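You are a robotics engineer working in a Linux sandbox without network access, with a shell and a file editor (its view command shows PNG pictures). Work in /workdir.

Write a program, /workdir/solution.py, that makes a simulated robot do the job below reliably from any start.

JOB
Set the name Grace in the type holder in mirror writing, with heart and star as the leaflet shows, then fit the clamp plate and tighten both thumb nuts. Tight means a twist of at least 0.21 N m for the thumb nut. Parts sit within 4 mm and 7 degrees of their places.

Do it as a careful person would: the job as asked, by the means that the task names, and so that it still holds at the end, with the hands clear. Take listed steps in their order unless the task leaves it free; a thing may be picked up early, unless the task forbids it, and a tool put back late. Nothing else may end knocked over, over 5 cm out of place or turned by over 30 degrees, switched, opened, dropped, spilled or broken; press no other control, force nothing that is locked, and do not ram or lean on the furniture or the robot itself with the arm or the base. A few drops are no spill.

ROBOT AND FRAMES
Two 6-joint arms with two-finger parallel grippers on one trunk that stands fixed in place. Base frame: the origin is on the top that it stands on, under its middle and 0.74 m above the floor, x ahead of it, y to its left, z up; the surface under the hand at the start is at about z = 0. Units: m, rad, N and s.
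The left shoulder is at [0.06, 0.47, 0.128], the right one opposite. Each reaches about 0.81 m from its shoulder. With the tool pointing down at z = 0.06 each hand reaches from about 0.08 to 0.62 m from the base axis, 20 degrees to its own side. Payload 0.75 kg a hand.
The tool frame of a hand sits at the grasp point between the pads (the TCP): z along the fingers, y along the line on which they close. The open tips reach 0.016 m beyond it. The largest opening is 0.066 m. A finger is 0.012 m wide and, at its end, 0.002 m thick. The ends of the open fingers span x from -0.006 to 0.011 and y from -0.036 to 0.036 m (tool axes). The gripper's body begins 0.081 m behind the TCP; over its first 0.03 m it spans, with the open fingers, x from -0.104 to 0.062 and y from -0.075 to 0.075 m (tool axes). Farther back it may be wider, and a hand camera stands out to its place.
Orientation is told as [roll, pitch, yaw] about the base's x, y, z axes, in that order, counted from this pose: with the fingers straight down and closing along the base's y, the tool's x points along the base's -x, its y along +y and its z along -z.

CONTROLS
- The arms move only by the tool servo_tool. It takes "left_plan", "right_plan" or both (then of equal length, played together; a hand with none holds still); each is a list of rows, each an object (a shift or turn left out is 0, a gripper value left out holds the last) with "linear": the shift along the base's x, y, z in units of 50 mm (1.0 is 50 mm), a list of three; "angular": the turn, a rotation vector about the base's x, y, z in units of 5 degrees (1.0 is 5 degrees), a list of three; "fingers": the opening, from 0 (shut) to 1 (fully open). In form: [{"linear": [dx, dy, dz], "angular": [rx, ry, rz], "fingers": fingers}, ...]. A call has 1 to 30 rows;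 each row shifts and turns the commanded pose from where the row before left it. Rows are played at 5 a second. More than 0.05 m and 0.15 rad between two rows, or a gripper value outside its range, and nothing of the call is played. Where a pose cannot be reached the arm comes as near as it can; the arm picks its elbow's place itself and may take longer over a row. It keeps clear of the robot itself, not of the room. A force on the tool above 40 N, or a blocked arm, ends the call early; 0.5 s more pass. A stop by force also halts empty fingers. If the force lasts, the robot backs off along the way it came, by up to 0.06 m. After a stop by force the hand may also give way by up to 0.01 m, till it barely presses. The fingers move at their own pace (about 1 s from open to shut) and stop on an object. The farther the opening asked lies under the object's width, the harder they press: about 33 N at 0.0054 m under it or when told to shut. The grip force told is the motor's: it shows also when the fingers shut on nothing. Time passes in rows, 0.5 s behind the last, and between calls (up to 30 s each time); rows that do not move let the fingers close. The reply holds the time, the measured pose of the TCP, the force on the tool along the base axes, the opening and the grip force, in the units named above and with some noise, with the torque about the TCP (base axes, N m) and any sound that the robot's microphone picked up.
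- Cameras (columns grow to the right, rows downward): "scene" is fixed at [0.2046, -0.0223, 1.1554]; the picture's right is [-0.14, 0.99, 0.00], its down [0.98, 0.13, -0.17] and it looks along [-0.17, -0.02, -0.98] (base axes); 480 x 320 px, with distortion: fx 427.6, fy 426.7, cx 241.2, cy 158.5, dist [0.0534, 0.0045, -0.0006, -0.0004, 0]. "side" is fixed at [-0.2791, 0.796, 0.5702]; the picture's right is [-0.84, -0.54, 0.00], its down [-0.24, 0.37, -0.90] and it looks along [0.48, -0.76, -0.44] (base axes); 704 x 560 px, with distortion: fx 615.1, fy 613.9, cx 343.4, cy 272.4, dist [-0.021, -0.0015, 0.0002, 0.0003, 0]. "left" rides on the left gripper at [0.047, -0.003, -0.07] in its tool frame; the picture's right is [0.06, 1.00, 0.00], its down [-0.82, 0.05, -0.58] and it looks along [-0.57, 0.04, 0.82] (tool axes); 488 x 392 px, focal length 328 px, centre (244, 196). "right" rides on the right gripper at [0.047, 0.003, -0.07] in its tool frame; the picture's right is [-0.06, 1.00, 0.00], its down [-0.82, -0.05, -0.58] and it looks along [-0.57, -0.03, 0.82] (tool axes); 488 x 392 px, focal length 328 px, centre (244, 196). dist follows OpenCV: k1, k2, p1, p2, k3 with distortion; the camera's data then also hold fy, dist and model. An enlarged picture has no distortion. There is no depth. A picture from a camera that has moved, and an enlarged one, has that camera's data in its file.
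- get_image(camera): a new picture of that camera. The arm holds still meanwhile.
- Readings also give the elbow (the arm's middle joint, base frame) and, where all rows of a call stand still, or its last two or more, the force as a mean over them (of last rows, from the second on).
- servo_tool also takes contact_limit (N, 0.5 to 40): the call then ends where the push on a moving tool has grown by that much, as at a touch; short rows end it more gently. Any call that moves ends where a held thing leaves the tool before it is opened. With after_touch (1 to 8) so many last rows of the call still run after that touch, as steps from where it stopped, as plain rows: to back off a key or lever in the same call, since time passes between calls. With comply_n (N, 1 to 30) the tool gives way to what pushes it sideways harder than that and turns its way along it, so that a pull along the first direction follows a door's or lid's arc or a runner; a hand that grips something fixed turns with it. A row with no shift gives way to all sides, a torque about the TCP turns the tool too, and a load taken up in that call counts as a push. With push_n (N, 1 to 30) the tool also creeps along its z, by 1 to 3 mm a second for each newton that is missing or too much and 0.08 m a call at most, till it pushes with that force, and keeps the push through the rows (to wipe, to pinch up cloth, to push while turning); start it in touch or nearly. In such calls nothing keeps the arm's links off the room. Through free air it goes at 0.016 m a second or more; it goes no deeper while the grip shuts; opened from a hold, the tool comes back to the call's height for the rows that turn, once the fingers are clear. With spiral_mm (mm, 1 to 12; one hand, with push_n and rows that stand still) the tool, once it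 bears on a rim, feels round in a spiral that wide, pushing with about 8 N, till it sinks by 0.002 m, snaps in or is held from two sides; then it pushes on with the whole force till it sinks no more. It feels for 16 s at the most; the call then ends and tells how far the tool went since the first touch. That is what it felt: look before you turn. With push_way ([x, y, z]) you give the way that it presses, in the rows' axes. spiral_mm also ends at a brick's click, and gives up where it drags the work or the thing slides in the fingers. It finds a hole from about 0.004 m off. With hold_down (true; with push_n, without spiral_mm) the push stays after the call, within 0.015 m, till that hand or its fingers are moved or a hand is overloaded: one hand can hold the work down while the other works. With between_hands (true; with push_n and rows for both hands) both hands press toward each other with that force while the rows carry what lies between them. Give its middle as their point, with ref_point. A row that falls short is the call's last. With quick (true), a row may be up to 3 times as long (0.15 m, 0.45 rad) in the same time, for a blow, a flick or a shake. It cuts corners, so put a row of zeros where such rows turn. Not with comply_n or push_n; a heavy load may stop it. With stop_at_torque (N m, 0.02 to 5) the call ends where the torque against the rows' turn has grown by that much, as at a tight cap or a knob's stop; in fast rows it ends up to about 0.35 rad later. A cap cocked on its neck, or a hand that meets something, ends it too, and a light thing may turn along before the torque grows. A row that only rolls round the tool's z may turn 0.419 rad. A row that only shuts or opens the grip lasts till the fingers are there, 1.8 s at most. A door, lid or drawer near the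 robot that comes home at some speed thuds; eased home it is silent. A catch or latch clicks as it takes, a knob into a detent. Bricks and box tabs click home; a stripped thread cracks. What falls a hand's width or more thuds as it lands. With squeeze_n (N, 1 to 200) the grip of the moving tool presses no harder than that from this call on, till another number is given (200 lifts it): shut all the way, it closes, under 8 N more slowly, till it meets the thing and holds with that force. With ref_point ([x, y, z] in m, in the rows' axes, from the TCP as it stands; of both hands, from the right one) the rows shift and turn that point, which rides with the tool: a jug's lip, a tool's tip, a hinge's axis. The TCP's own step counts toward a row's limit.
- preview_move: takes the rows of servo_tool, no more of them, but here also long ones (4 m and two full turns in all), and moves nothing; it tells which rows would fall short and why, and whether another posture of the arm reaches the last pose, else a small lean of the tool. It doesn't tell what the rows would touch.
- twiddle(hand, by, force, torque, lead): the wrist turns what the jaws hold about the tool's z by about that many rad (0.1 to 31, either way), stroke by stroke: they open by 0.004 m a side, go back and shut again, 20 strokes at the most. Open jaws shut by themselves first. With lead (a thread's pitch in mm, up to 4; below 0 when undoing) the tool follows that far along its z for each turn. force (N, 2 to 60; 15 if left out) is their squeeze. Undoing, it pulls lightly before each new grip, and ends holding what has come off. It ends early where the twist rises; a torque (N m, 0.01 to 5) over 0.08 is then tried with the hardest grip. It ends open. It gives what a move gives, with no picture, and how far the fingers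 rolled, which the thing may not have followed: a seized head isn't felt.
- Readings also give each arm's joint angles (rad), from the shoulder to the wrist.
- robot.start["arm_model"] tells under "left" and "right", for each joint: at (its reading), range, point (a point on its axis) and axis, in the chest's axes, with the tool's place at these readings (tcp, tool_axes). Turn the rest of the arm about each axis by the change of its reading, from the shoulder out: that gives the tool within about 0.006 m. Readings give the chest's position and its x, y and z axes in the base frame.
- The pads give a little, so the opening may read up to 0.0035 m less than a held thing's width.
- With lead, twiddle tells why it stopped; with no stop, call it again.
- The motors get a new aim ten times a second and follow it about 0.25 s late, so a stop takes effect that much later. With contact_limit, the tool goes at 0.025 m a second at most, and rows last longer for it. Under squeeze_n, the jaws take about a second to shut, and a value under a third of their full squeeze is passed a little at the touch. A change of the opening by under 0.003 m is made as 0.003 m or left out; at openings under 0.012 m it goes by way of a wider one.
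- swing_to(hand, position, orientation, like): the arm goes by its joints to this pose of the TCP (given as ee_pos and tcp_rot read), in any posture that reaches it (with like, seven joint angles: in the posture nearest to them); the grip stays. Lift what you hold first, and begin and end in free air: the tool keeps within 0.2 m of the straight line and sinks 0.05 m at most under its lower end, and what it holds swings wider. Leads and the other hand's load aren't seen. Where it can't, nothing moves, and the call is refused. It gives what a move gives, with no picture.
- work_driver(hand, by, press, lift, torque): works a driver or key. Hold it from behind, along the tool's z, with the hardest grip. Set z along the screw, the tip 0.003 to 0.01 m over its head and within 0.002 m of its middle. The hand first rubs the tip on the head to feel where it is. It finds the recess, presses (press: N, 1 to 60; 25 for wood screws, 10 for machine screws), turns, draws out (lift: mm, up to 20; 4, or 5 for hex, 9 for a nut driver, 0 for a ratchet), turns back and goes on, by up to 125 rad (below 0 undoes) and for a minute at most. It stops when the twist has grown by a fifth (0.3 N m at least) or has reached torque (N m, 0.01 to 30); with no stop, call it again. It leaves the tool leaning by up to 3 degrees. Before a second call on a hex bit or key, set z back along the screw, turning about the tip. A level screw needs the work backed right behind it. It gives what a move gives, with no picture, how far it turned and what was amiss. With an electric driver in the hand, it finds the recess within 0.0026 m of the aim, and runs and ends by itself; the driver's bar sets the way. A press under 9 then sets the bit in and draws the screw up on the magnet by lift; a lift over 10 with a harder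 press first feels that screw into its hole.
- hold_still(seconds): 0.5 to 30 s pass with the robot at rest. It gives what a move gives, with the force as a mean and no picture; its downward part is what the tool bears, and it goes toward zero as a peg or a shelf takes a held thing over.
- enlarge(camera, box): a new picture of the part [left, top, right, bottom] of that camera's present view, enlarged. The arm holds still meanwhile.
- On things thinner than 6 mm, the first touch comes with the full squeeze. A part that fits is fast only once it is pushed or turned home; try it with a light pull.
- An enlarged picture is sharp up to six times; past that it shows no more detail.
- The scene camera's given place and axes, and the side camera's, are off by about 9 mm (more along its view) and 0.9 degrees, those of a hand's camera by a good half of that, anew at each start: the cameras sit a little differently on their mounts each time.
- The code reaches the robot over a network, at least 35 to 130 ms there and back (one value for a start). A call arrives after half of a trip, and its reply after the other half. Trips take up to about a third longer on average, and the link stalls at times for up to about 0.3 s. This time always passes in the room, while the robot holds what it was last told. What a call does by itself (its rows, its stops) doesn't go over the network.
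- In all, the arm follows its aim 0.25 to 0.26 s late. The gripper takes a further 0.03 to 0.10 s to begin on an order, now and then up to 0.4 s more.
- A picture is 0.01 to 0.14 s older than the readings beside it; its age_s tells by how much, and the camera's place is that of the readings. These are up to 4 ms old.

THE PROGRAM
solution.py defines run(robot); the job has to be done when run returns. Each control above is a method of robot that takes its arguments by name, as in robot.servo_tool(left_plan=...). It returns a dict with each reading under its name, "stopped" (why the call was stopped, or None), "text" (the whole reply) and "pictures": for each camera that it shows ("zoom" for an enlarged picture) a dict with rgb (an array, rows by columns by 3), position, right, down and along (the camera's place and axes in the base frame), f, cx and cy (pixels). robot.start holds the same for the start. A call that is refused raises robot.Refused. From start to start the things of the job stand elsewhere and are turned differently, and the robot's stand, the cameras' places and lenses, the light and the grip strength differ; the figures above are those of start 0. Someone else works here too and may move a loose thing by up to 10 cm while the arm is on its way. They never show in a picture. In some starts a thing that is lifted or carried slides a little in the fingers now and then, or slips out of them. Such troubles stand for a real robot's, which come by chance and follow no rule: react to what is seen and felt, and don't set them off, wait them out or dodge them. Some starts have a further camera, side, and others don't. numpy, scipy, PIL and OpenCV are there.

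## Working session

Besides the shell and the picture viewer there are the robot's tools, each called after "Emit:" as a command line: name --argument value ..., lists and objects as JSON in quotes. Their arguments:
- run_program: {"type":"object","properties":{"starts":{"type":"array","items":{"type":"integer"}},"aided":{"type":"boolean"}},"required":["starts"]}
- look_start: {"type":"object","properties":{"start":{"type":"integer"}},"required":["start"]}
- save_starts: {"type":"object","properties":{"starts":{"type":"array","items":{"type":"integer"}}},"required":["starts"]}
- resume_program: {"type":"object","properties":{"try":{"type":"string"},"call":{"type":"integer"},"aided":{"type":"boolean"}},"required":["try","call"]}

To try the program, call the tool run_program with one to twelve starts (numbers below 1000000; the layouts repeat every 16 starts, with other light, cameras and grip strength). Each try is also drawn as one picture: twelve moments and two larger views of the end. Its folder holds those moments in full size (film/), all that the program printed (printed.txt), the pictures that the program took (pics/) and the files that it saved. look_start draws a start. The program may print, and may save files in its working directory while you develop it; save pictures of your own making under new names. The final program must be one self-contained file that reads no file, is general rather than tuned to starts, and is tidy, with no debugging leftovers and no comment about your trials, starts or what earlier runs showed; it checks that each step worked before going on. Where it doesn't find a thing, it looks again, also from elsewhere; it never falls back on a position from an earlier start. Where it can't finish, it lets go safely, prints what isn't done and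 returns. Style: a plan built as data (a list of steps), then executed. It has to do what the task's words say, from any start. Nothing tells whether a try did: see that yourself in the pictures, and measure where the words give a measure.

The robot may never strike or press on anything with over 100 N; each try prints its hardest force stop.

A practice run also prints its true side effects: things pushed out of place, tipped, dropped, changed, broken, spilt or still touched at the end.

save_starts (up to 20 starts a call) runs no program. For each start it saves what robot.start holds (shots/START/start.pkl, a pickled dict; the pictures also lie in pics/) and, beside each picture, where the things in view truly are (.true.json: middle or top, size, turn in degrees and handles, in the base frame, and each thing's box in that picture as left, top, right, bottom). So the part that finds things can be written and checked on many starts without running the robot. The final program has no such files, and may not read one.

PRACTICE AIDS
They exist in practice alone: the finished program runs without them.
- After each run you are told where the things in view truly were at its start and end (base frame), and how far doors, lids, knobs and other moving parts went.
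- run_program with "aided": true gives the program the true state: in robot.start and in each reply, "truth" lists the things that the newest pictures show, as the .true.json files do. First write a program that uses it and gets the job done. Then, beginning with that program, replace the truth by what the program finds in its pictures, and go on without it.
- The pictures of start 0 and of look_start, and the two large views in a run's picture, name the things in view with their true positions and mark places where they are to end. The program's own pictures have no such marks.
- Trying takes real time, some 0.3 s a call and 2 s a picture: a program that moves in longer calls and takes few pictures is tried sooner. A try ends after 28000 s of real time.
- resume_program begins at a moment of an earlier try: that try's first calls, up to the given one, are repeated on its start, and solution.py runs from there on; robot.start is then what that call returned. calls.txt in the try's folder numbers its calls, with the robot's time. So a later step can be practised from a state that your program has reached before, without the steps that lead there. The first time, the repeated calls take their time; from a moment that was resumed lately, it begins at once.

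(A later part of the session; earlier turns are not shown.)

```bash
cd /workdir && cat src/10_geometry.py src/20_shapes.py src/30_vision.py
```

```text
import math
from collections import namedtuple
from contextlib import suppress
from itertools import product

import cv2
import numpy as np
from scipy.linalg import block_diag
from scipy.spatial.transform import Rotation

MM = 1e-3
DEG = math.pi / 180
X, Y, Z = np.eye(3)


# ------------------------------------------------------------------ poses (4 x 4 matrices)

def frame(turn=np.eye(3), place=(0, 0, 0)):
    pose = np.eye(4)
    pose[:3, :3], pose[:3, 3] = turn, place
    return pose


def shift(x=0.0, y=0.0, z=0.0):
    return frame(place=(x, y, z))


def spin(axis, angle):
    return frame(Rotation.from_rotvec(np.multiply(axis, angle)).as_matrix())


def level(place, yaw):
    """The pose of something that stands upright."""
    return shift(*place) @ spin(Z, yaw)


def twist(step):
    """The pose made of a shift and a rotation vector."""
    return frame(Rotation.from_rotvec(step[3:]).as_matrix(), step[:3])


def untwist(pose):
    return np.r_[pose[:3, 3], Rotation.from_matrix(pose[:3, :3]).as_rotvec()]


def invert(pose):
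    return frame(pose[:3, :3].T, -pose[:3, :3].T @ pose[:3, 3])


def apply(pose, points):
    return np.asarray(points) @ pose[:3, :3].T + pose[:3, 3]


def gap(start, end):
    """Shift and rotation vector from one pose to another, along the outer axes."""
    return np.r_[end[:3, 3] - start[:3, 3], Rotation.from_matrix(end[:3, :3] @ start[:3, :3].T).as_rotvec()]


def apart(one, other):
    return math.dist(one[:3, 3], other[:3, 3])


def moved(pose, step):
    """The pose after a shift and a turn along the outer axes."""
    return frame(Rotation.from_rotvec(step[3:]).as_matrix() @ pose[:3, :3], pose[:3, 3] + step[:3])


def squared(axes):
    """The rotation matrix nearest to these three axes."""
    u, _, v = np.linalg.svd(np.transpose(axes))
    return u @ v


def yaw_of(pose):
    return math.atan2(pose[1, 0], pose[0, 0])


def unit(vectors):
    return vectors / (np.linalg.norm(vectors, axis=-1, keepdims=True) + 1e-12)


def spread(xyz, rpy):
    """The covariance of a pose, from standard deviations in millimetres and degrees."""
    return np.diag(np.r_[np.multiply(xyz, MM) * np.ones(3), np.multiply(rpy, DEG) * np.ones(3)] ** 2)


# ------------------------------------------------------------------ edge models

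# An edge is a row of sample points. Each holds its place, the normals of the two faces that meet there, the mix
# of colours that rises across it toward the second normal (zero: any change), and whether it shows only as outline.
ANY, DARK, BRIGHT = np.zeros(3), np.ones(3) / 1.7, -np.ones(3) / 1.7
BRASS, GLYPH, INLAY = np.array([(-0.4, -0.4, 0.8), (0, 0, -1), (0.8, 0.6, 0)])


def edge(start, end, first, second, tone, outline, pitch):
    count = max(1, round(math.dist(start, end) / pitch))
    places = np.linspace(start, end, 2 * count + 1)[1::2]
    return np.c_[places, np.tile(np.r_[first, second, tone, outline], (count, 1))]


def sides_of(polygon):
    """Ends and outward normal of each side of a counter-clockwise polygon."""
    for a, b in zip(polygon, np.roll(polygon, -1, axis=0)):
        yield a, b, unit(np.array([b[1] - a[1], a[0] - b[0], 0]))


def rim(polygon, z, tone, pitch, outline=False, face=Z):
    return np.vstack([edge((*a, z), (*b, z), face, out, tone, outline, pitch) for a, b, out in sides_of(polygon)])


def uprights(polygon, low, high, tone, pitch):
    sides = list(sides_of(polygon))
    return np.vstack([edge((*a, low), (*a, high), before[2], out, tone, True, pitch)
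                      for before, (a, _, out) in zip(np.roll(np.array(sides, object), 1, axis=0), sides)])


def prism(polygon, low, high, tone, pitch):
    """The outline of an upright prism."""
    return np.vstack([rim(polygon, high, tone, pitch, True), rim(polygon, low, tone, pitch, True, -Z),
                      uprights(polygon, low, high, tone, pitch)])


def oblong(length, width):
    return np.array([(-1, -1), (1, -1), (1, 1), (-1, 1)]) * (length / 2, width / 2)


def ring(radius, x=0.0, corners=24):
    angles = np.arange(corners) * 2 * math.pi / corners
    return np.c_[x + radius * np.cos(angles), radius * np.sin(angles)]


def block(length, width, low, high, x=0.0, y=0.0):
    return np.array([(x - length / 2, y - width / 2, low), (x + length / 2, y + width / 2, high)])


def walls(outer, inner, low, high):
    """Four blocks round an oblong opening."""
    end, side = (outer[0] - inner[0]) / 2, (outer[1] - inner[1]) / 2
    return ([block(end, outer[1], low, high, x=s * (inner[0] + end) / 2) for s in (-1, 1)]
            + [block(outer[0], side, low, high, y=s * (inner[1] + side) / 2) for s in (-1, 1)])


class Shape:
    """A thing's edges and solid blocks, which lie at `rest` in its own frame.
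    `top` is the level at which it is searched for, `enough` the share of its edges by which it is recognised."""

    def __init__(self, edges, blocks=(), top=0.0, grain=MM, rest=np.eye(4), enough=0.55):
        table = np.vstack(edges)
        self.points, self.tone, self.outline = apply(rest, table[:, :3]), table[:, 9:12], table[:, 12] > 0
        self.first, self.second = (table[:, i:i + 3] @ rest[:3, :3].T for i in (3, 6))
        self.ways = unit(np.cross(self.first, self.second))
        self.blocks, self.top, self.grain, self.rest = np.reshape(blocks, (-1, 2, 3)), top, grain, rest
        self.radius, self.enough = np.linalg.norm(self.points[:, :2], axis=1).max(), enough

    def hides(self, pose, points, eye=(0, 0, 0)):
        """Which points lie behind the thing, or in it, when it has this pose."""
        points, eye = (apply(invert(pose @ self.rest), each) for each in (points, eye))
        ray = np.where(abs(eye - points) < 1e-9, 1e-9, eye - points)[:, None]
        low, high = ((self.blocks[:, side] + inset - points[:, None]) / ray for side, inset in ((0, 0.15 * MM), (1, -0.15 * MM)))
        enter, leave = np.minimum(low, high).max(2), np.maximum(low, high).min(2)
        return ((enter < leave) & (leave > 0) & (enter < 1)).any(1)

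    def visible(self, eye):
        """The indices of the edge points that show from the eye."""
        ray = eye - self.points
        one, two = (self.first * ray).sum(1) > 0, (self.second * ray).sum(1) > 0
        index = np.flatnonzero(np.where(self.outline, one != two, one | two))
        return index[~self.hides(np.eye(4), self.points[index], eye)]


def tipped(points, angle):
    """The pose of a thing made of these points that is turned about its y and touches the ground."""
    return shift(z=-apply(spin(Y, angle), points)[:, 2].min()) @ spin(Y, angle)

# ------------------------------------------------------------------ pictures

Fit = namedtuple("Fit", "pose share count information")


class View:
    """One picture as a pinhole camera. Poses given to it are in that camera's frame."""

    def __init__(self, shot):
        self.rgb, self.focal = shot["rgb"], shot["f"]
        self.centre = np.array([shot["cx"], shot["cy"]]) - 0.5
        if "dist" in shot:
            lens = [np.array([[shot["f"], 0, self.centre[0]], [0, f, self.centre[1]], [0, 0, 1]])
                    for f in (shot["fy"], shot["f"])]
            self.rgb = cv2.undistort(self.rgb, lens[0], np.array(shot["dist"], float), None, lens[1])
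        self.told = frame(squared([shot["right"], shot["down"], shot["along"]]), shot["position"])
        self.image = cv2.GaussianBlur(self.rgb.astype(np.float32), (0, 0), 0.8)
        self.clear = np.zeros(self.rgb.shape[:2], np.uint8)
        self.clear[3:-3, 3:-3] = 1

    def project(self, points):
        return points[..., :2] / np.maximum(points[..., 2:], 5 * MM) * self.focal + self.centre

    def blank(self, points):
        """Leave out the part of the picture that a convex body covers."""
        hull = cv2.convexHull(np.clip(self.project(points), -2e4, 2e4).astype(np.int32))
        cv2.fillConvexPoly(self.clear, hull, 0)
        cv2.polylines(self.clear, [hull], True, 0, 7)

    def sample(self, pixels, layer=None):
        pixels = np.clip(pixels, -9, 9999).astype(np.float32)
        return cv2.remap(self.image if layer is None else layer, pixels[..., 0], pixels[..., 1], cv2.INTER_LINEAR)

    def shows(self, pixels):
        cells = np.clip(np.round(pixels), 0, np.array(self.clear.shape[::-1]) - 1).astype(int)
        return self.clear[cells[..., 1], cells[..., 0]] > 0

    def trace(self, shape, pose, screens=()):
        """Index, pixel and outward normal of each edge point of the shape that this picture should show."""
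        eye = invert(pose)[:3, 3]
        index = shape.visible(eye)
        points = apply(pose, shape.points[index])
        keep = self.shows(self.project(points))
        for other, place in screens:
            keep &= ~other.hides(place, points)
        index, points = index[keep], points[keep]
        across = np.cross(shape.points[index] - eye, shape.ways[index])
        across *= np.sign((across * shape.second[index]).sum(1))[:, None]
        return index, self.project(points), unit((across @ pose[:3, :3].T)[:, :2])

    def edges_near(self, pixels, normals, tones, reach):
        """How far along each normal the clearest edge lies, and its strength."""
        steps = np.arange(-reach - 1, reach + 1.1, 0.5)
        line = pixels[:, None] + normals[:, None] * steps[:, None]
        aside = normals[:, None, ::-1] * (1.5, -1.5)
        colours = sum(self.sample(line + k * aside) for k in (-1, 0, 1)) / 3
        rise = colours[:, 2:] - colours[:, :-2]
        strength = np.where(tones.any(1)[:, None], np.einsum("ijk,ik->ij", rise, tones), np.linalg.norm(rise, axis=2))
        strength = strength / (colours.mean((1, 2))[:, None] + 40) * self.shows(line[:, 1:-1])
        before, peak, after = strength[:, :-2], strength[:, 1:-1], strength[:, 2:]
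        merit = np.sqrt(np.maximum(peak, 0)) * (peak >= before) * (peak >= after)
        best = np.arange(len(pixels)), (merit * np.exp(-0.5 * (steps[2:-2] / reach) ** 2)).argmax(1)
        bend = np.minimum(before[best] - 2 * peak[best] + after[best], -1e-9)
        return steps[2:-2][best[1]] + np.clip((before[best] - after[best]) / bend / 4, -0.5, 0.5), merit[best] ** 2

    def flatten(self, plane, size, grain):
        """The picture as it lies on the xy plane of a frame, and where it is clear."""
        corner = plane @ shift(*(1 - np.array(size)) / 2 * grain)
        rays = np.c_[corner[:3, :2] * grain, corner[:3, 3]]
        onto = np.r_[self.focal * rays[:2] + np.outer(self.centre, rays[2]), rays[2:]]
        ahead = np.add.outer(rays[2, 1] * np.arange(size[1]), rays[2, 0] * np.arange(size[0])) > -rays[2, 2]
        blur = 0.4 * grain * self.focal / np.linalg.norm(plane[:3, 3])
        image = cv2.GaussianBlur(self.image, (0, 0), blur) if blur > 0.7 else self.image
        return (cv2.warpPerspective(image, onto, size, flags=cv2.WARP_INVERSE_MAP | cv2.INTER_LINEAR),
                (cv2.warpPerspective(self.clear, onto, size, flags=cv2.WARP_INVERSE_MAP) > 0) & ahead)


FAINTEST_EDGE = 0.018


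def fit(shape, view, guess, doubt, screens=(), reach=1.5 * MM, start=None):
    """Lay the shape's edges on those of the picture. `doubt` is the guess's covariance along the shape's own axes;
    `screens` are (shape, pose) pairs of things that may stand in front; `reach` is how far off the start may be."""
    pose, firmness = guess if start is None else start, np.linalg.inv(doubt)
    for stage in (1, 0.6, 0.35, 0.2, 0.1, 0):
        index, pixels, normals = view.trace(shape, pose, screens)
        if len(index) < 12:
            return Fit(guess, 0.0, 0, np.zeros((6, 6)))
        own = shape.points[index]
        span = np.clip(stage * reach * view.focal / np.median(apply(pose, own)[:, 2]), 2, 30)
        offset, strength = view.edges_near(pixels, normals, shape.tone[index], round(span))
        lines = (normals * (pixels - view.centre)).sum(1) + offset
        weight = (strength > FAINTEST_EDGE) * np.minimum(strength / (4 * FAINTEST_EDGE), 1)
        for narrowing in (1, 0.6, 0.4, 0.3):
            points = apply(pose, own)
            along = (normals * points[:, :2]).sum(1) * view.focal / points[:, 2]
            slope = np.c_[normals * view.focal, -along] / points[:, 2:] @ pose[:3, :3]
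            slope, miss = np.c_[slope, np.cross(own, slope)], lines - along
            trust = weight / (1 + (miss / (narrowing * span)) ** 2) ** 2 * min(1, 100 / len(own)) / (span / 2) ** 2
            information = slope.T * trust @ slope
            pull = slope.T @ (trust * miss) - firmness @ untwist(invert(guess) @ pose)
            pose = pose @ twist(np.linalg.solve(information + firmness, pull))
    count = int(((abs(miss) < 1) & (weight > 0)).sum())
    return Fit(pose, count / len(index), count, information)


def edge_maps(colours, clear):
    """Direction of the edges in a flattened picture: as rise of brightness, and doubled for edges of any kind."""
    gx, gy = (cv2.Sobel(np.log(colours + 20), cv2.CV_32F, *order) / 8 for order in ((1, 0), (0, 1)))
    rise = np.dstack([gx.mean(2), gy.mean(2)])
    doubled = np.dstack([(gx * gx - gy * gy).mean(2), (2 * gx * gy).mean(2)])
    maps = np.dstack([rise / (np.linalg.norm(rise, axis=2, keepdims=True) + 0.04),
                      doubled / (np.linalg.norm(doubled, axis=2, keepdims=True) + 0.02 ** 2)])
    return maps * cv2.erode(clear.astype(np.uint8), np.ones((3, 3), np.uint8))[..., None]


def search(shape, view, guess, radius, variants, screens=(), keep=4):
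    """The poses that match best when the variants of the guess slide over its plane by up to the radius."""
    plane = guess @ shift(z=shape.top)
    half = math.ceil(1.15 * shape.radius / shape.grain)
    slide = math.ceil(radius / shape.grain)
    maps = edge_maps(*view.flatten(plane, (2 * (half + slide) + 1,) * 2, shape.grain))
    eye, peaks = invert(plane)[:3, 3], []
    for pose in variants:
        index = shape.visible(invert(pose)[:3, 3])
        index = index[shape.points[index, 2] > shape.top - 0.3 * shape.radius]
        for other, place in screens:
            index = index[~other.hides(place, apply(pose, shape.points[index]))]
        onto = invert(plane) @ pose
        rays = apply(onto, shape.points[index]) - eye
        across = np.cross(rays, shape.ways[index] @ onto[:3, :3].T)
        nx, ny = unit(across[:, :2] * np.sign((across * (shape.second[index] @ onto[:3, :3].T)).sum(1))[:, None]).T
        sign = np.sign(shape.tone[index].sum(1))
        marks = np.c_[sign * nx, sign * ny, (sign == 0) * (nx * nx - ny * ny), (sign == 0) * 2 * nx * ny]
        cells = np.round((eye - rays * eye[2] / rays[:, 2:])[:, :2] / shape.grain).astype(int) + half
        inside = ((cells >= 0) & (cells <= 2 * half)).all(1)
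        stencil = np.zeros((2 * half + 1, 2 * half + 1, 4), np.float32)
        np.add.at(stencil, (cells[inside, 1], cells[inside, 0]), marks[inside] / max(len(index), 1))
        scores = cv2.matchTemplate(maps, cv2.GaussianBlur(stencil, (0, 0), 0.7), cv2.TM_CCORR)
        for _ in range(2):
            _, score, _, cell = cv2.minMaxLoc(scores)
            peaks.append((score, plane @ shift(*(np.subtract(cell, slide) * shape.grain)) @ onto))
            cv2.circle(scores, cell, 4, -1, -1)
    return sorted(peaks, key=lambda peak: -peak[0])[:keep]


def variants_of(shape, guess, turn, roll, rise):
    """The guess turned about its z and its x, and moved along the line of sight, by up to these amounts."""
    def steps(limit, step):
        count = math.ceil(limit / step - 0.5)
        return np.linspace(-limit, limit, 2 * count + 1) if count > 0 else [0.0]
    fineness = 2.2 * shape.grain / shape.radius
    top = apply(guess, shape.top * Z)
    return [shift(*(unit(top) * depth)) @ guess @ spin(Z, yaw) @ spin(X, tilt) for yaw in steps(turn, fineness)
            for tilt in steps(roll, 13 * DEG) for depth in steps(rise, 2 * fineness * np.linalg.norm(top))]


def locate(shape, view, guess, doubt, screens=()):
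    """The best fit of the shape anywhere that the doubt about the guess allows."""
    sigma = np.sqrt(np.diag(doubt))
    radius, reach = 3 * np.linalg.norm(sigma[:3]) / 1.4, 2.5 * shape.grain
    if radius <= reach:
        return fit(shape, view, guess, doubt, screens, radius)
    variants = variants_of(shape, guess, min(2.5 * sigma[5], math.pi), 2 * sigma[3], 2 * sigma[2])
    starts = [guess] + [pose for _, pose in search(shape, view, guess, radius, variants, screens)]
    fits = [fit(shape, view, guess, doubt, screens, reach, start) for start in starts]
    fits += [fit(shape, view, guess, doubt, screens, reach, found.pose) for found in fits if found.share > 0.4]
    return max(fits, key=lambda found: found.count)
```

```bash
cd /workdir && cut -c1-260 src/40_parts.py; cat src/50_map.py src/60_arm.py
```

```text
# ------------------------------------------------------------------ the parts

# Each type's face seen from above, in tenths of a millimetre: the outline, then its holes.
GLYPHS = {
    "A": "-16,82 -68,-67 -70,-69 -80,-72 -80,-81 -16,-82 -13,-79 -15,-72 -31,-69 -17,-30 -15,-28 37,-28 40,-29 "
         "52,-69 34,-72 34,-82 42,-82 80,-82 80,-72 69,-69 68,-66 16,81 / 10,54 13,51 33,-10 34,-14 -10,-14 "
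         "-12,-12",
    "B": "66,82 -18,82 -36,77 -46,70 -51,64 -55,52 -55,33 -46,16 -30,6 -43,3 -58,-6 -65,-21 -66,-35 -64,-51 "
         "-59,-61 -49,-72 -36,-78 -16,-82 66,-80 66,-74 65,-71 50,-68 48,66 49,69 65,72 66,75 / 13,-2 15,-8 "
         "15,-65 11,-67 -17,-67 -25,-60 -30,-50 -32,-29 -29,-17 -24,-9 -13,-2 / -10,67 -1,68 14,68 15,14 13,12 "
         "-4,12 -11,14 -16,18 -20,26 -21,43 -19,59",
    "C": "-64,75 -67,71 -67,38 -65,35 -56,35 -54,59 -39,66 -17,69 0,66 12,60 21,50 28,33 30,17 31,-10 28,-31 "
         "21,-49 8,-62 -6,-68 -29,-68 -50,-61 -55,-56 -59,-32 -61,-30 -69,-31 -69,-71 -54,-76 -35,-80 -4,-82 "
         "21,-77 41,-67 59,-48 69,-20 69,9 66,27 62,41 53,56 37,71 10,81 -25,82",
    "E": "-54,81 -54,43 -52,40 -45,40 -41,65 -38,67 9,68 12,66 12,9 -22,9 -26,25 -35,26 -36,-24 -26,-24 -23,-7 "
         "10,-6 12,-65 10,-68 -45,-67 -47,-64 -53,-36 -62,-36 -61,-80 -59,-82 61,-82 62,-78 62,-72 45,-69 "
         "45,67 62,72 62,80 60,82",
    "G": "-57,73 -57,70 -58,36 -48,36 -45,55 -42,59 -22,68 1,69 15,65 22,60 29,53 36,37 40,18 40,-11 35,-38 "
         "25,-56 13,-65 0,-68 -14,-68 -28,-64 -28,-22 -28,-19 -12,-16 -10,-14 -11,-7 -76,-6 -76,-16 -62,-19 "
         "-62,-71 -34,-79 5,-82 29,-78 50,-67 65,-49 73,-30 75,-14 76,3 73,26 68,41 59,57 40,73 17,81 0,82 "
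         "-25,81",
    "K": "82,80 11,82 11,75 13,72 28,69 30,7 -33,68 -22,73 -22,81 -70,81 -70,72 -54,70 -15,31 -7,22 -69,-68 "
         "-82,-72 -82,-81 -35,-82 11,-13 18,-4 30,-15 29,-67 9,-72 9,-82 82,-82 82,-72 65,-69 64,-65 63,68 "
         "66,69 82,72",
    "R": "73,82 -6,82 -24,77 -39,68 -47,54 -50,40 -49,22 -42,3 -24,-10 -58,-69 -73,-72 -73,-81 -29,-82 5,-17 "
         "8,-13 21,-12 24,-14 24,-67 22,-69 7,-72 6,-80 9,-82 72,-82 72,-72 57,-69 56,67 58,69 72,72 / -8,65 "
         "3,68 22,68 24,66 24,3 21,1 -2,2 -10,7 -15,13 -18,29 -18,47 -15,58",
    "heart": "55,82 33,82 29,81 10,69 0,51 -2,53 -11,69 -30,82 -55,81 -71,69 -77,63 -85,38 -76,10 -57,-14 -12,-59 "
             "0,-79 13,-57 56,-15 77,9 85,39 77,65",
    "star": "-89,20 -87,17 -40,-21 -56,-83 0,-50 55,-82 56,-79 41,-21 89,18 25,25 1,81 -2,78 -25,25",
}
TYPE_FOOT, TYPE_BODY, TYPE_SHOULDER, TYPE_NECK, TYPE_HEIGHT = np.multiply((26, 20.8, 7, 21.2, 23), MM)
HOLDER_SIZE, HOLDER_LEVEL = (231 * MM, 48.4 * MM), 26 * MM
SLOT_SIZE, SLOT_DEPTH = (127 * MM, 27.5 * MM), 8 * MM
STUD_OFFSET, STUD_RADIUS, STUD_HEIGHT = 97.5 * MM, 3 * MM, 16 * MM
PLATE_SIZE, PLATE_WINDOW, PLATE_HEIGHT = (230.7 * MM, 43.7 * MM), (129.6 * MM, 22.7 * MM), 5 * MM
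NUT_RADIUS, HUB_RADIUS, NUT_HUB, NUT_HEIGHT = np.multiply((14, 7, 5, 16), MM)
CASE_FLOOR, FINGER_TIP = 5 * MM, 16.75 * MM


def type_shape(glyph):
    """Origin under the foot, x along the row, y toward the top of the letter."""
    loops = [np.array([corner.split(",") for corner in loop.split()], float) * MM / 10 for loop in glyph.split("/")]
    width = np.ptp(loops[0][:, 0]) + 2.6 * MM
    foot, body = oblong(width, TYPE_FOOT), oblong(width, TYPE_BODY)
    feet = prism(foot, 0, TYPE_SHOULDER, BRASS, MM)
    edges = [rim(loop, TYPE_HEIGHT, GLYPH, MM) for loop in loops]
    edges += [rim(oblong(width - 1.2 * MM, TYPE_BODY - 1.2 * MM), TYPE_NECK, INLAY, MM),
              uprights(body, TYPE_SHOULDER, TYPE_NECK, BRASS, MM),
              feet[(feet[:, 2] < TYPE_SHOULDER) | (abs(feet[:, 1]) > TYPE_BODY / 2)]]
    shape = Shape(edges, [block(width, TYPE_FOOT, 0, TYPE_SHOULDER), block(width, TYPE_BODY, 0, TYPE_NECK)],
                  TYPE_HEIGHT, 0.6 * MM)
    shape.width, shape.loops = width, loops
    return shape


def holder_shape():
    """Origin in the middle of the top face, x toward the handle."""
    edges = [rim(oblong(*HOLDER_SIZE), 0, ANY, 2 * MM), rim(oblong(*SLOT_SIZE)[::-1], 0, ANY, 1.5 * MM)]
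    for x in (-STUD_OFFSET, STUD_OFFSET):
        edges.append(uprights(ring(STUD_RADIUS, x), MM, STUD_HEIGHT - MM, ANY, MM))
    cradle = [block(258 * MM, 76 * MM, -HOLDER_LEVEL, -20 * MM), block(244 * MM, 61 * MM, -20 * MM, -10 * MM)]
    handle = block(125 * MM, 22 * MM, -20 * MM, -MM, x=178 * MM)
    return Shape(edges, walls(HOLDER_SIZE, SLOT_SIZE, -20 * MM, 0) + cradle + [handle], 0, 1.5 * MM)


def plate_shape():
    """Origin in the middle of the lower face, x along its length."""
    sill = rim(oblong(*PLATE_WINDOW)[::-1], 0, DARK, 2 * MM, True, -Z)
    edges = [prism(oblong(*PLATE_SIZE), 0, PLATE_HEIGHT, DARK, 2 * MM), sill[abs(sill[:, 1]) < 10 * MM],
             rim(oblong(*PLATE_WINDOW)[::-1], PLATE_HEIGHT, ANY, 2 * MM)]
    edges += [rim(ring(3.7 * MM, x, 12)[::-1], PLATE_HEIGHT, ANY, 2 * MM) for x in (-STUD_OFFSET, STUD_OFFSET)]
    return Shape(edges, walls(PLATE_SIZE, PLATE_WINDOW, 0, PLATE_HEIGHT), PLATE_HEIGHT, 1.5 * MM)


def nut_drawing():
    """A nut's edges and blocks. Origin under the hub."""
    chamfer = 0.7 * MM
    lobes, low, high = ring(1, corners=36) * np.tile([[NUT_RADIUS], [NUT_RADIUS - chamfer]], (18, 1)), NUT_HUB, NUT_HEIGHT
    edges = [rim(lobes, high - chamfer, -GLYPH, MM, True), rim(lobes, low + chamfer, ANY, MM, True, -Z),
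             uprights(ring(NUT_RADIUS - chamfer / 2), low + chamfer, high - chamfer, ANY, MM),
             rim(ring(3.3 * MM)[::-1], high, BRIGHT, MM)]
    blocks = [block(26.6 * MM * math.cos(angle), 26.6 * MM * math.sin(angle), low, high) for angle in (0.3, 0.62, 0.95, 1.27)]
    return edges, blocks


def fallen_shape(edges, blocks, middle, turn, angle):
    """A thing that was turned about its z and has tipped toward -x. Origin on the ground under the point of its axis
    that lies at `middle`."""
    rest, points = spin(Z, turn) @ shift(z=-middle), np.vstack(edges)[:, :3]
    rest = tipped(apply(rest, points), -angle) @ rest
    return Shape(edges, blocks, apply(rest, points)[:, 2].max() / 2, 0.7 * MM, rest, enough=0.45)


def fallen_type(shape, turn, angle):
    foot, body = oblong(shape.width, TYPE_FOOT), oblong(shape.width, TYPE_BODY)
    feet = prism(foot, 0, TYPE_SHOULDER, BRASS, MM)
    edges = [rim(body, TYPE_NECK, ANY, MM, True), uprights(body, TYPE_SHOULDER, TYPE_NECK, BRASS, MM),
             feet[(feet[:, 2] < TYPE_SHOULDER) | (abs(feet[:, 1]) > TYPE_BODY / 2)]]
    return fallen_shape(edges, shape.blocks, 16 * MM, turn, angle)


def fallen_nut(angle):
    edges, blocks = nut_drawing()
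    edges += [rim(ring(HUB_RADIUS), 0, ANY, MM, True, -Z), uprights(ring(HUB_RADIUS), 0, NUT_HUB, ANY, MM),
              rim(ring(3.3 * MM)[::-1], 0, BRIGHT, MM, face=-Z)]
    return fallen_shape(edges, blocks + [block(10 * MM, 10 * MM, 0, NUT_HUB)], 10.5 * MM, 0, angle)


def stud_shape():
    """What shows of a stud above the plate. Origin at its foot."""
    edges = [uprights(ring(STUD_RADIUS), PLATE_HEIGHT + MM, STUD_HEIGHT - 4 * MM, BRIGHT, 0.3 * MM),
             rim(ring(2 * MM), STUD_HEIGHT, ANY, MM)]
    return Shape(edges, (), STUD_HEIGHT, 0.5 * MM)


def finger_shape(opening):
    """The outline of both fingers as their own camera sees it, in the tool's frame."""
    eye, edges = np.array([47, 0, -70]) * MM, []
    for side in (-1, 1):
        for start, end, outward, pitch in (((7, 0, 16.75), (-1, 0, 16.75), -side * Y, 0.5),
                                           ((-3, 0.25, 14.3), (-24.2, 6.15, -44), -side * Y, 2),
                                           ((8.5, 4.2, 12.4), (14.1, 15.9, -15), X + Z, 1.5)):
            a, b = (np.multiply(point, (MM, side * MM, MM)) + side * opening / 2 * Y for point in (start, end))
            normal = unit(np.cross(b - a, eye - a))
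            facing = np.cross(normal, unit(b - a))
            edges.append(edge(a, b, facing * np.sign(facing @ (eye - a)), normal * np.sign(normal @ outward),
                              DARK, False, pitch * MM))
    return Shape(edges)


def finger_bodies(opening):
    """Corners of the convex bodies that make up the fingers, in the tool's frame."""
    blade = [(7.9, 0, 17), (-2.1, 0, 17), (8.3, 3.8, 13.4), (-24, 6, -44), (18, 24, -34), (-24, 30, -44), (18, 6, -40)]
    root = [(x, y, z) for x in (-10, 23) for y in (5, 45) for z in (-37, -50)]
    return [np.multiply(body, (MM, side * MM, MM)) + side * opening / 2 * Y for side in (-1, 1) for body in (blade, root)]


TYPES = {name: type_shape(glyph) for name, glyph in GLYPHS.items()}
HOLDER, PLATE, NUT, STUD = holder_shape(), plate_shape(), Shape(*nut_drawing(), NUT_HEIGHT, 0.8 * MM), stud_shape()


# ------------------------------------------------------------------ the map

# A picture, who took it, where its carrier was read to be, how that reading errs, and the camera's pose on it.
Sight = namedtuple("Sight", "view sensor reading lever mount")


class Map:
    """One Kalman filter over the poses of the things and the errors of the arms and cameras that see them."""

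    def __init__(self):
        self.slots, self.poses = {}, {}
        self.errors, self.covariance = np.zeros(0), np.zeros((0, 0))

    def enter(self, name, covariance):
        """Give an entry this uncertainty, untied from all the others."""
        if name not in self.slots:
            self.slots[name] = len(self.errors) + np.arange(len(covariance))
            self.errors = np.r_[self.errors, np.zeros(len(covariance))]
            self.covariance = block_diag(self.covariance, covariance)
        self.fade(name, 0, covariance)

    def fade(self, name, kept, covariance):
        slot = self.slots[name]
        self.errors[slot] *= kept
        self.covariance[slot] *= kept
        self.covariance[:, slot] *= kept
        self.covariance[np.ix_(slot, slot)] += (1 - kept ** 2) * covariance

    def loosen(self, name, covariance):
        self.covariance[np.ix_(self.slots[name], self.slots[name])] += covariance

    def put(self, name, pose, doubt):
        self.poses[name] = pose
        self.enter(name, doubt)

    def put_on(self, base, name, offset, doubt):
        """Enter a thing by its pose on another one, whose uncertainty it shares."""
        self.put(name, self.poses[base] @ offset, doubt)
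        carry, back = np.eye(len(self.errors)), invert(offset)
        lever = np.kron(np.eye(2), back[:3, :3])
        lever[:3, 3:] = np.cross(np.eye(3), back[:3, 3]) @ back[:3, :3]
        carry[np.ix_(self.slots[name], self.slots[base])] = lever
        self.covariance = carry @ self.covariance @ carry.T

    def error_of(self, sensor, lever):
        """How far the truth lies from a reading. The lever holds a matrix for each entry that it depends on."""
        return sum(matrix @ self.errors[self.slots[sensor, part]] for part, matrix in lever.items())

    def carrier(self, sight):
        return moved(sight.reading, self.error_of(sight.sensor, sight.lever))

    def camera(self, sight):
        return self.carrier(sight) @ sight.mount

    def expect(self, name, sight):
        """The thing's pose before the camera, its uncertainty, and how it depends on the entries."""
        pose, carrier = self.poses[name], self.carrier(sight)
        along = np.kron(np.eye(2), pose[:3, :3].T)
        along[:3, 3:] = pose[:3, :3].T @ np.cross(np.eye(3), carrier[:3, 3] - pose[:3, 3])
        slope = np.zeros((6, len(self.errors)))
        slope[:, self.slots[name]] = np.eye(6)
        for part, matrix in sight.lever.items():
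            slope[:, self.slots[sight.sensor, part]] = -along @ matrix
        doubt = slope @ self.covariance @ slope.T + spread(0.1, 0.15)
        return invert(carrier @ sight.mount) @ pose, doubt, slope

    def sighted(self, name, sight, pose, doubt):
        """Enter a thing anew of which a picture shows only the direction and the yaw."""
        camera = self.camera(sight)
        ray = unit(apply(invert(pose), camera[:3, 3]))
        information = block_diag((np.eye(3) - np.outer(ray, ray)) / (2.5 * MM) ** 2, np.diag([0, 0, 1 / (2.5 * DEG) ** 2]))
        self.put(name, pose, doubt + spread((200, 200, 0), (0, 0, 30)))
        self.learn(name, sight, Fit(invert(camera) @ pose, 1.0, 0, information))

    def learn(self, name, sight, found):
        """Take in a fit that was made with the expected pose and its uncertainty."""
        guess, doubt, slope = self.expect(name, sight)
        tie = self.covariance @ slope.T
        self.errors += tie @ np.linalg.solve(doubt, untwist(invert(guess) @ found.pose))
        self.covariance -= tie @ np.linalg.solve(np.eye(6) + found.information @ doubt, found.information) @ tie.T
        self.covariance = (self.covariance + self.covariance.T) / 2
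        for thing in self.poses:
            self.poses[thing] = self.poses[thing] @ twist(self.errors[self.slots[thing]])
            self.errors[self.slots[thing]] = 0


# ------------------------------------------------------------------ the arms

DOWN = frame(np.diag([-1.0, 1.0, -1.0]))
JOINTS = [0, 1, 3, 4, 5, 6]
# How far friction holds each joint behind its command, and how much that grows with the hand's radius.
FRICTION_LAG, LAG_GROWTH = np.array([(2.5, 7.5, 5.5, 2, 3.5, 1.8), (0, 27, 0, 0, 0, 0)]) * 1e-3
SMALLEST_TURN, MOST_SAG = 1.5e-3, 0.08
LOCAL_ERROR = spread(1, 0.3)
FULL_OPENING = 66 * MM
FAST, SLOW = 28 * MM, 6 * MM
NEAREST, REACH = 0.158, 0.56


class Trouble(Exception):
    """A step did not work as meant."""


class Blocked(Trouble):
    """The hand rests on something before it is down."""


class Arm:
    """An arm with its gripper and camera. Poses given to it are true ones, as far as the map knows them.
    `command` is the pose that the robot was last told, `sag` how far the joints come to rest short of it."""

    def __init__(self, robot, world, side):
        self.robot, self.world, self.side = robot, world, side
        model, chest = robot.start["arm_model"][side], np.array(robot.start["chest position"])
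        self.zero = np.array(model["at"])[JOINTS]
        self.pivots, self.axes = np.array(model["point"])[JOINTS] + chest, unit(np.array(model["axis"])[JOINTS])
        self.rest = frame(squared(model["tool_axes"]), model["tcp"] + chest)
        self.shoulder = self.pivots[1] * (1, 1, 0)
        offsets, reach = np.diag((np.array([2, 1.5, 1.5, 3, 2.5, 2.5]) * DEG) ** 2), self.chain(self.zero)[1][:3]
        world.enter((side, "joints"), np.linalg.inv(np.linalg.inv(offsets) + reach.T @ reach / (5 * MM) ** 2))
        world.enter((side, "tool"), spread(3, 0.3))
        world.enter((side, "local"), LOCAL_ERROR)
        self.note(robot.start)
        self.command = level(self.reading[:3, 3], yaw_of(self.reading @ DOWN)) @ DOWN
        self.aim, self.sag = self.angles, self.solve(self.command, self.angles, true=False) - self.angles
        self.told_mount = invert(self.reading) @ View(robot.start["pictures"][side]).told
        self.mount = self.told_mount
        self.load, self.hold, self.adrift = None, np.eye(4), False

    def chain(self, angles):
        """The tool's pose at these joint angles, and its Jacobian."""
        turns = Rotation.from_rotvec(self.axes * (angles - self.zero)[:, None]).as_matrix()
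        pose, axes, pivots = np.eye(4), [], []
        for turn, axis, pivot in zip(turns, self.axes, self.pivots):
            axes.append(pose[:3, :3] @ axis)
            pivots.append(apply(pose, pivot))
            pose = pose @ frame(turn, pivot - turn @ pivot)
        pose = pose @ self.rest
        return pose, np.c_[np.cross(axes, pose[:3, 3] - pivots), axes].T

    def lever(self, pose, jacobian):
        return {"joints": jacobian, "tool": np.kron(np.eye(2), pose[:3, :3]), "local": np.eye(6)}

    def solve(self, pose, angles, true=True):
        """The joint readings, near the given ones, at which the tool has this true (or read) pose."""
        for _ in range(30):
            reading, jacobian = self.chain(angles)
            miss = gap(moved(reading, true * self.world.error_of(self.side, self.lever(reading, jacobian))), pose)
            step = np.linalg.solve(jacobian.T @ jacobian + 1e-6 * np.eye(6), jacobian.T @ miss)
            angles = angles + step * 0.3 / max(0.3, abs(step).max())
            if abs(step).max() < 1e-4:
                break
        return angles

    def note(self, reply):
        turn = Rotation.from_euler("xyz", reply[self.side + "_tcp_rot"]).as_matrix()
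        self.reading = frame(turn, reply[self.side + "_ee_pos"]) @ DOWN
        self.angles = self.solve(self.reading, np.array(reply[self.side + "_joint angles"])[JOINTS], true=False)
        self.opening = reply[self.side + "_gripper_width"]
        self.force = np.linalg.norm(reply[self.side + "_ft_force"])
        self.torque = -self.reading[:3, 2] @ reply[self.side + "_ft_torque"]

    @property
    def pose(self):
        return moved(self.reading, self.world.error_of(self.side, self.lever(*self.chain(self.angles))))

    @property
    def wrist(self):
        """The point of the wrist's axis that lies beside the tool's origin, in the tool's frame."""
        return shift(*-self.world.errors[self.world.slots[self.side, "tool"]][:2])

    def doubt(self, name, pose):
        """How far off a thing would seem to be, as a standard deviation, with the tool at this pose."""
        reading, jacobian = self.chain(self.solve(pose, self.angles))
        sight = Sight(None, self.side, reading, self.lever(reading, jacobian), self.mount)
        return math.sqrt(np.diag(self.world.expect(name, sight)[1])[:3].max())

    def polar(self, pose):
        """Radius, bearing and height about the shoulder's axis, and the tool's turn relative to that bearing."""
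        x, y, z = pose[:3, 3] - self.shoulder
        bearing = math.atan2(y, x)
        return np.r_[math.hypot(x, y), bearing, z, untwist(spin(Z, -bearing) @ pose @ DOWN)[3:]]

    def from_polar(self, polar):
        return level(self.shoulder, polar[1]) @ twist(np.r_[polar[0], 0, polar[2:]]) @ DOWN

    def path(self, poses, pace):
        """The pose for each row of a move through these poses, sweeping round the shoulder."""
        path = [self.pose]
        for pose in poses:
            start, end = self.polar(path[-1]), self.polar(pose)
            turn = np.linalg.norm(end[3:] - start[3:] + Z * (end[1] - start[1]))
            count = max(1, math.ceil(np.linalg.norm(gap(path[-1], pose)[:3]) / pace), math.ceil(turn / 0.12))
            path += [self.from_polar(polar) for polar in np.linspace(start, end, count + 1)[1:]]
        return path[1:]

    def reaches(self, *poses):
        """Whether the arm can go through these poses with something to spare."""
        if not NEAREST < self.polar(poses[-1] @ shift(z=-0.1))[0] < REACH:
            return False
        angles, readings = self.angles, []
        for pose in self.path(poses, 80 * MM):
            angles = self.solve(pose, angles)
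            readings.append(self.chain(angles + self.sag)[0])
        readings = [self.command] + readings[::-math.ceil(len(readings) / 30)][::-1]
        rows = [row_of(gap(*pair)) for pair in zip(readings, readings[1:])]
        try:
            return "every row is in reach" in self.robot.preview_move(**{self.side + "_plan": rows})["text"]
        except self.robot.Refused:
            return False

    def move(self, *poses, pace=FAST, opening=None, touching=False):
        """Go through the poses. Each joint is led by its lag, given time to arrive and then left slack.
        Raises Trouble if the robot ends the move early."""
        if self.adrift:
            self.settle()
        before, self.aim, commands, heading = self.reading, self.angles, [], np.zeros(6)
        for pose in self.path(poses, pace):
            last, self.aim = self.aim, self.solve(pose, self.aim)
            change = np.clip((self.aim - last) / SMALLEST_TURN, -1, 1)
            heading = np.where(change * heading > 0, np.clip(heading + change, -1, 1), change)
            commands.append(self.aim + (FRICTION_LAG + LAG_GROWTH * self.polar(pose)[0]) * heading)
        stopped = self.play(self.rows(commands + [commands[-1]] * (2 if pace > SLOW else 1) + [self.aim], opening))
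        way, miss = gap(before, self.reading), gap(self.chain(self.aim)[0], self.reading)
        kept = math.exp(-np.linalg.norm(way[:3]) / 0.4 - np.linalg.norm(way[3:]) / 3 - 0.05 * touching)
        self.world.fade((self.side, "local"), kept, LOCAL_ERROR)
        if stopped:
            raise Trouble(f"the {self.side} arm was stopped: {stopped}")
        if not touching:
            astray = np.linalg.norm(miss[:3]) > 5 * MM or np.linalg.norm(miss[3:]) > DEG
            self.sag = np.clip(self.sag + (self.aim - self.angles) * (1 if astray else 0.5), -MOST_SAG, MOST_SAG)

    def settle(self):
        """Tell the robot outright the pose that it is in, so that its command is known again."""
        command = self.chain(self.angles + self.sag)[0]
        turn = Rotation.from_matrix((command @ DOWN)[:3, :3]).as_euler("xyz")
        with suppress(self.robot.Refused):
            reply = self.robot.swing_to(hand=self.side, position=command[:3, 3].tolist(), orientation=turn.tolist(),
                                        like=np.insert(self.angles, 2, 0).tolist())
            self.note(reply)
            if not reply["stopped"]:
                self.command, self.adrift = command, False

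    def roll(self, angle, **options):
        """Turn the wrist alone, about the tool's z."""
        halves = [self.aim + np.eye(6)[5] * angle * part for part in (0.5, 1)]
        self.aim = halves[1]
        if self.play(self.rows(halves, turn=0.44 if "quick" in options else 0.148), **options):
            self.aim = np.r_[halves[1][:5], self.angles[5]]

    def grip(self, opening):
        self.play([row_of(np.zeros(6), opening)])

    def rows(self, commands, opening=None, turn=0.148):
        """The rows that take the joints through these angles."""
        rows = []
        for angles in commands:
            step = gap(self.command, self.chain(angles + self.sag)[0])
            parts = math.ceil(max(np.linalg.norm(step[:3]) / 0.048, np.linalg.norm(step[3:]) / turn, 1))
            rows += [row_of(step / parts, opening)] * parts
            self.command = moved(self.command, step)
        return rows

    def play(self, rows, **options):
        """Gives the reason if the robot ends the rows early. It then goes on from where the arm is."""
        for first in range(0, len(rows), 30):
            reply = self.robot.servo_tool(**{self.side + "_plan": rows[first:first + 30]}, **options)
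            self.note(reply)
            if reply["stopped"] or "out of reach" in reply["text"]:
                self.aim, self.command, self.adrift = self.angles, self.chain(self.angles + self.sag / 2)[0], True
            if reply["stopped"]:
                return reply["stopped"]
        return None

    def look(self):
        view = View(self.robot.get_image(camera=self.side)["pictures"][self.side])
        self.reading = view.told @ invert(self.told_mount)
        self.angles = self.solve(self.reading, self.angles, true=False)
        for body in finger_bodies(self.opening):
            view.blank(apply(invert(self.mount), body))
        return Sight(view, self.side, self.reading, self.lever(*self.chain(self.angles)), self.mount)

    def calibrate(self):
        """Find how the camera sits on the hand from the outline of the fingers. Tells whether that worked."""
        view, fingers = View(self.robot.get_image(camera=self.side)["pictures"][self.side]), finger_shape(self.opening)
        told = invert(self.told_mount)
        found = max((fit(fingers, view, told, spread(6, 0.35), reach=7 * MM, start=shift(x * MM, y * MM) @ told)
                     for x in (-6, 0, 6) for y in (-6, 0, 6)), key=lambda found: found.count)
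        self.mount = invert(found.pose)
        return found.share > 0.8


def row_of(step, opening=None):
    row = {"linear": (step[:3] / 0.05).tolist(), "angular": (step[3:] / (5 * DEG)).tolist()}
    return row if opening is None else {**row, "fingers": min(1.0, opening / FULL_OPENING)}
```

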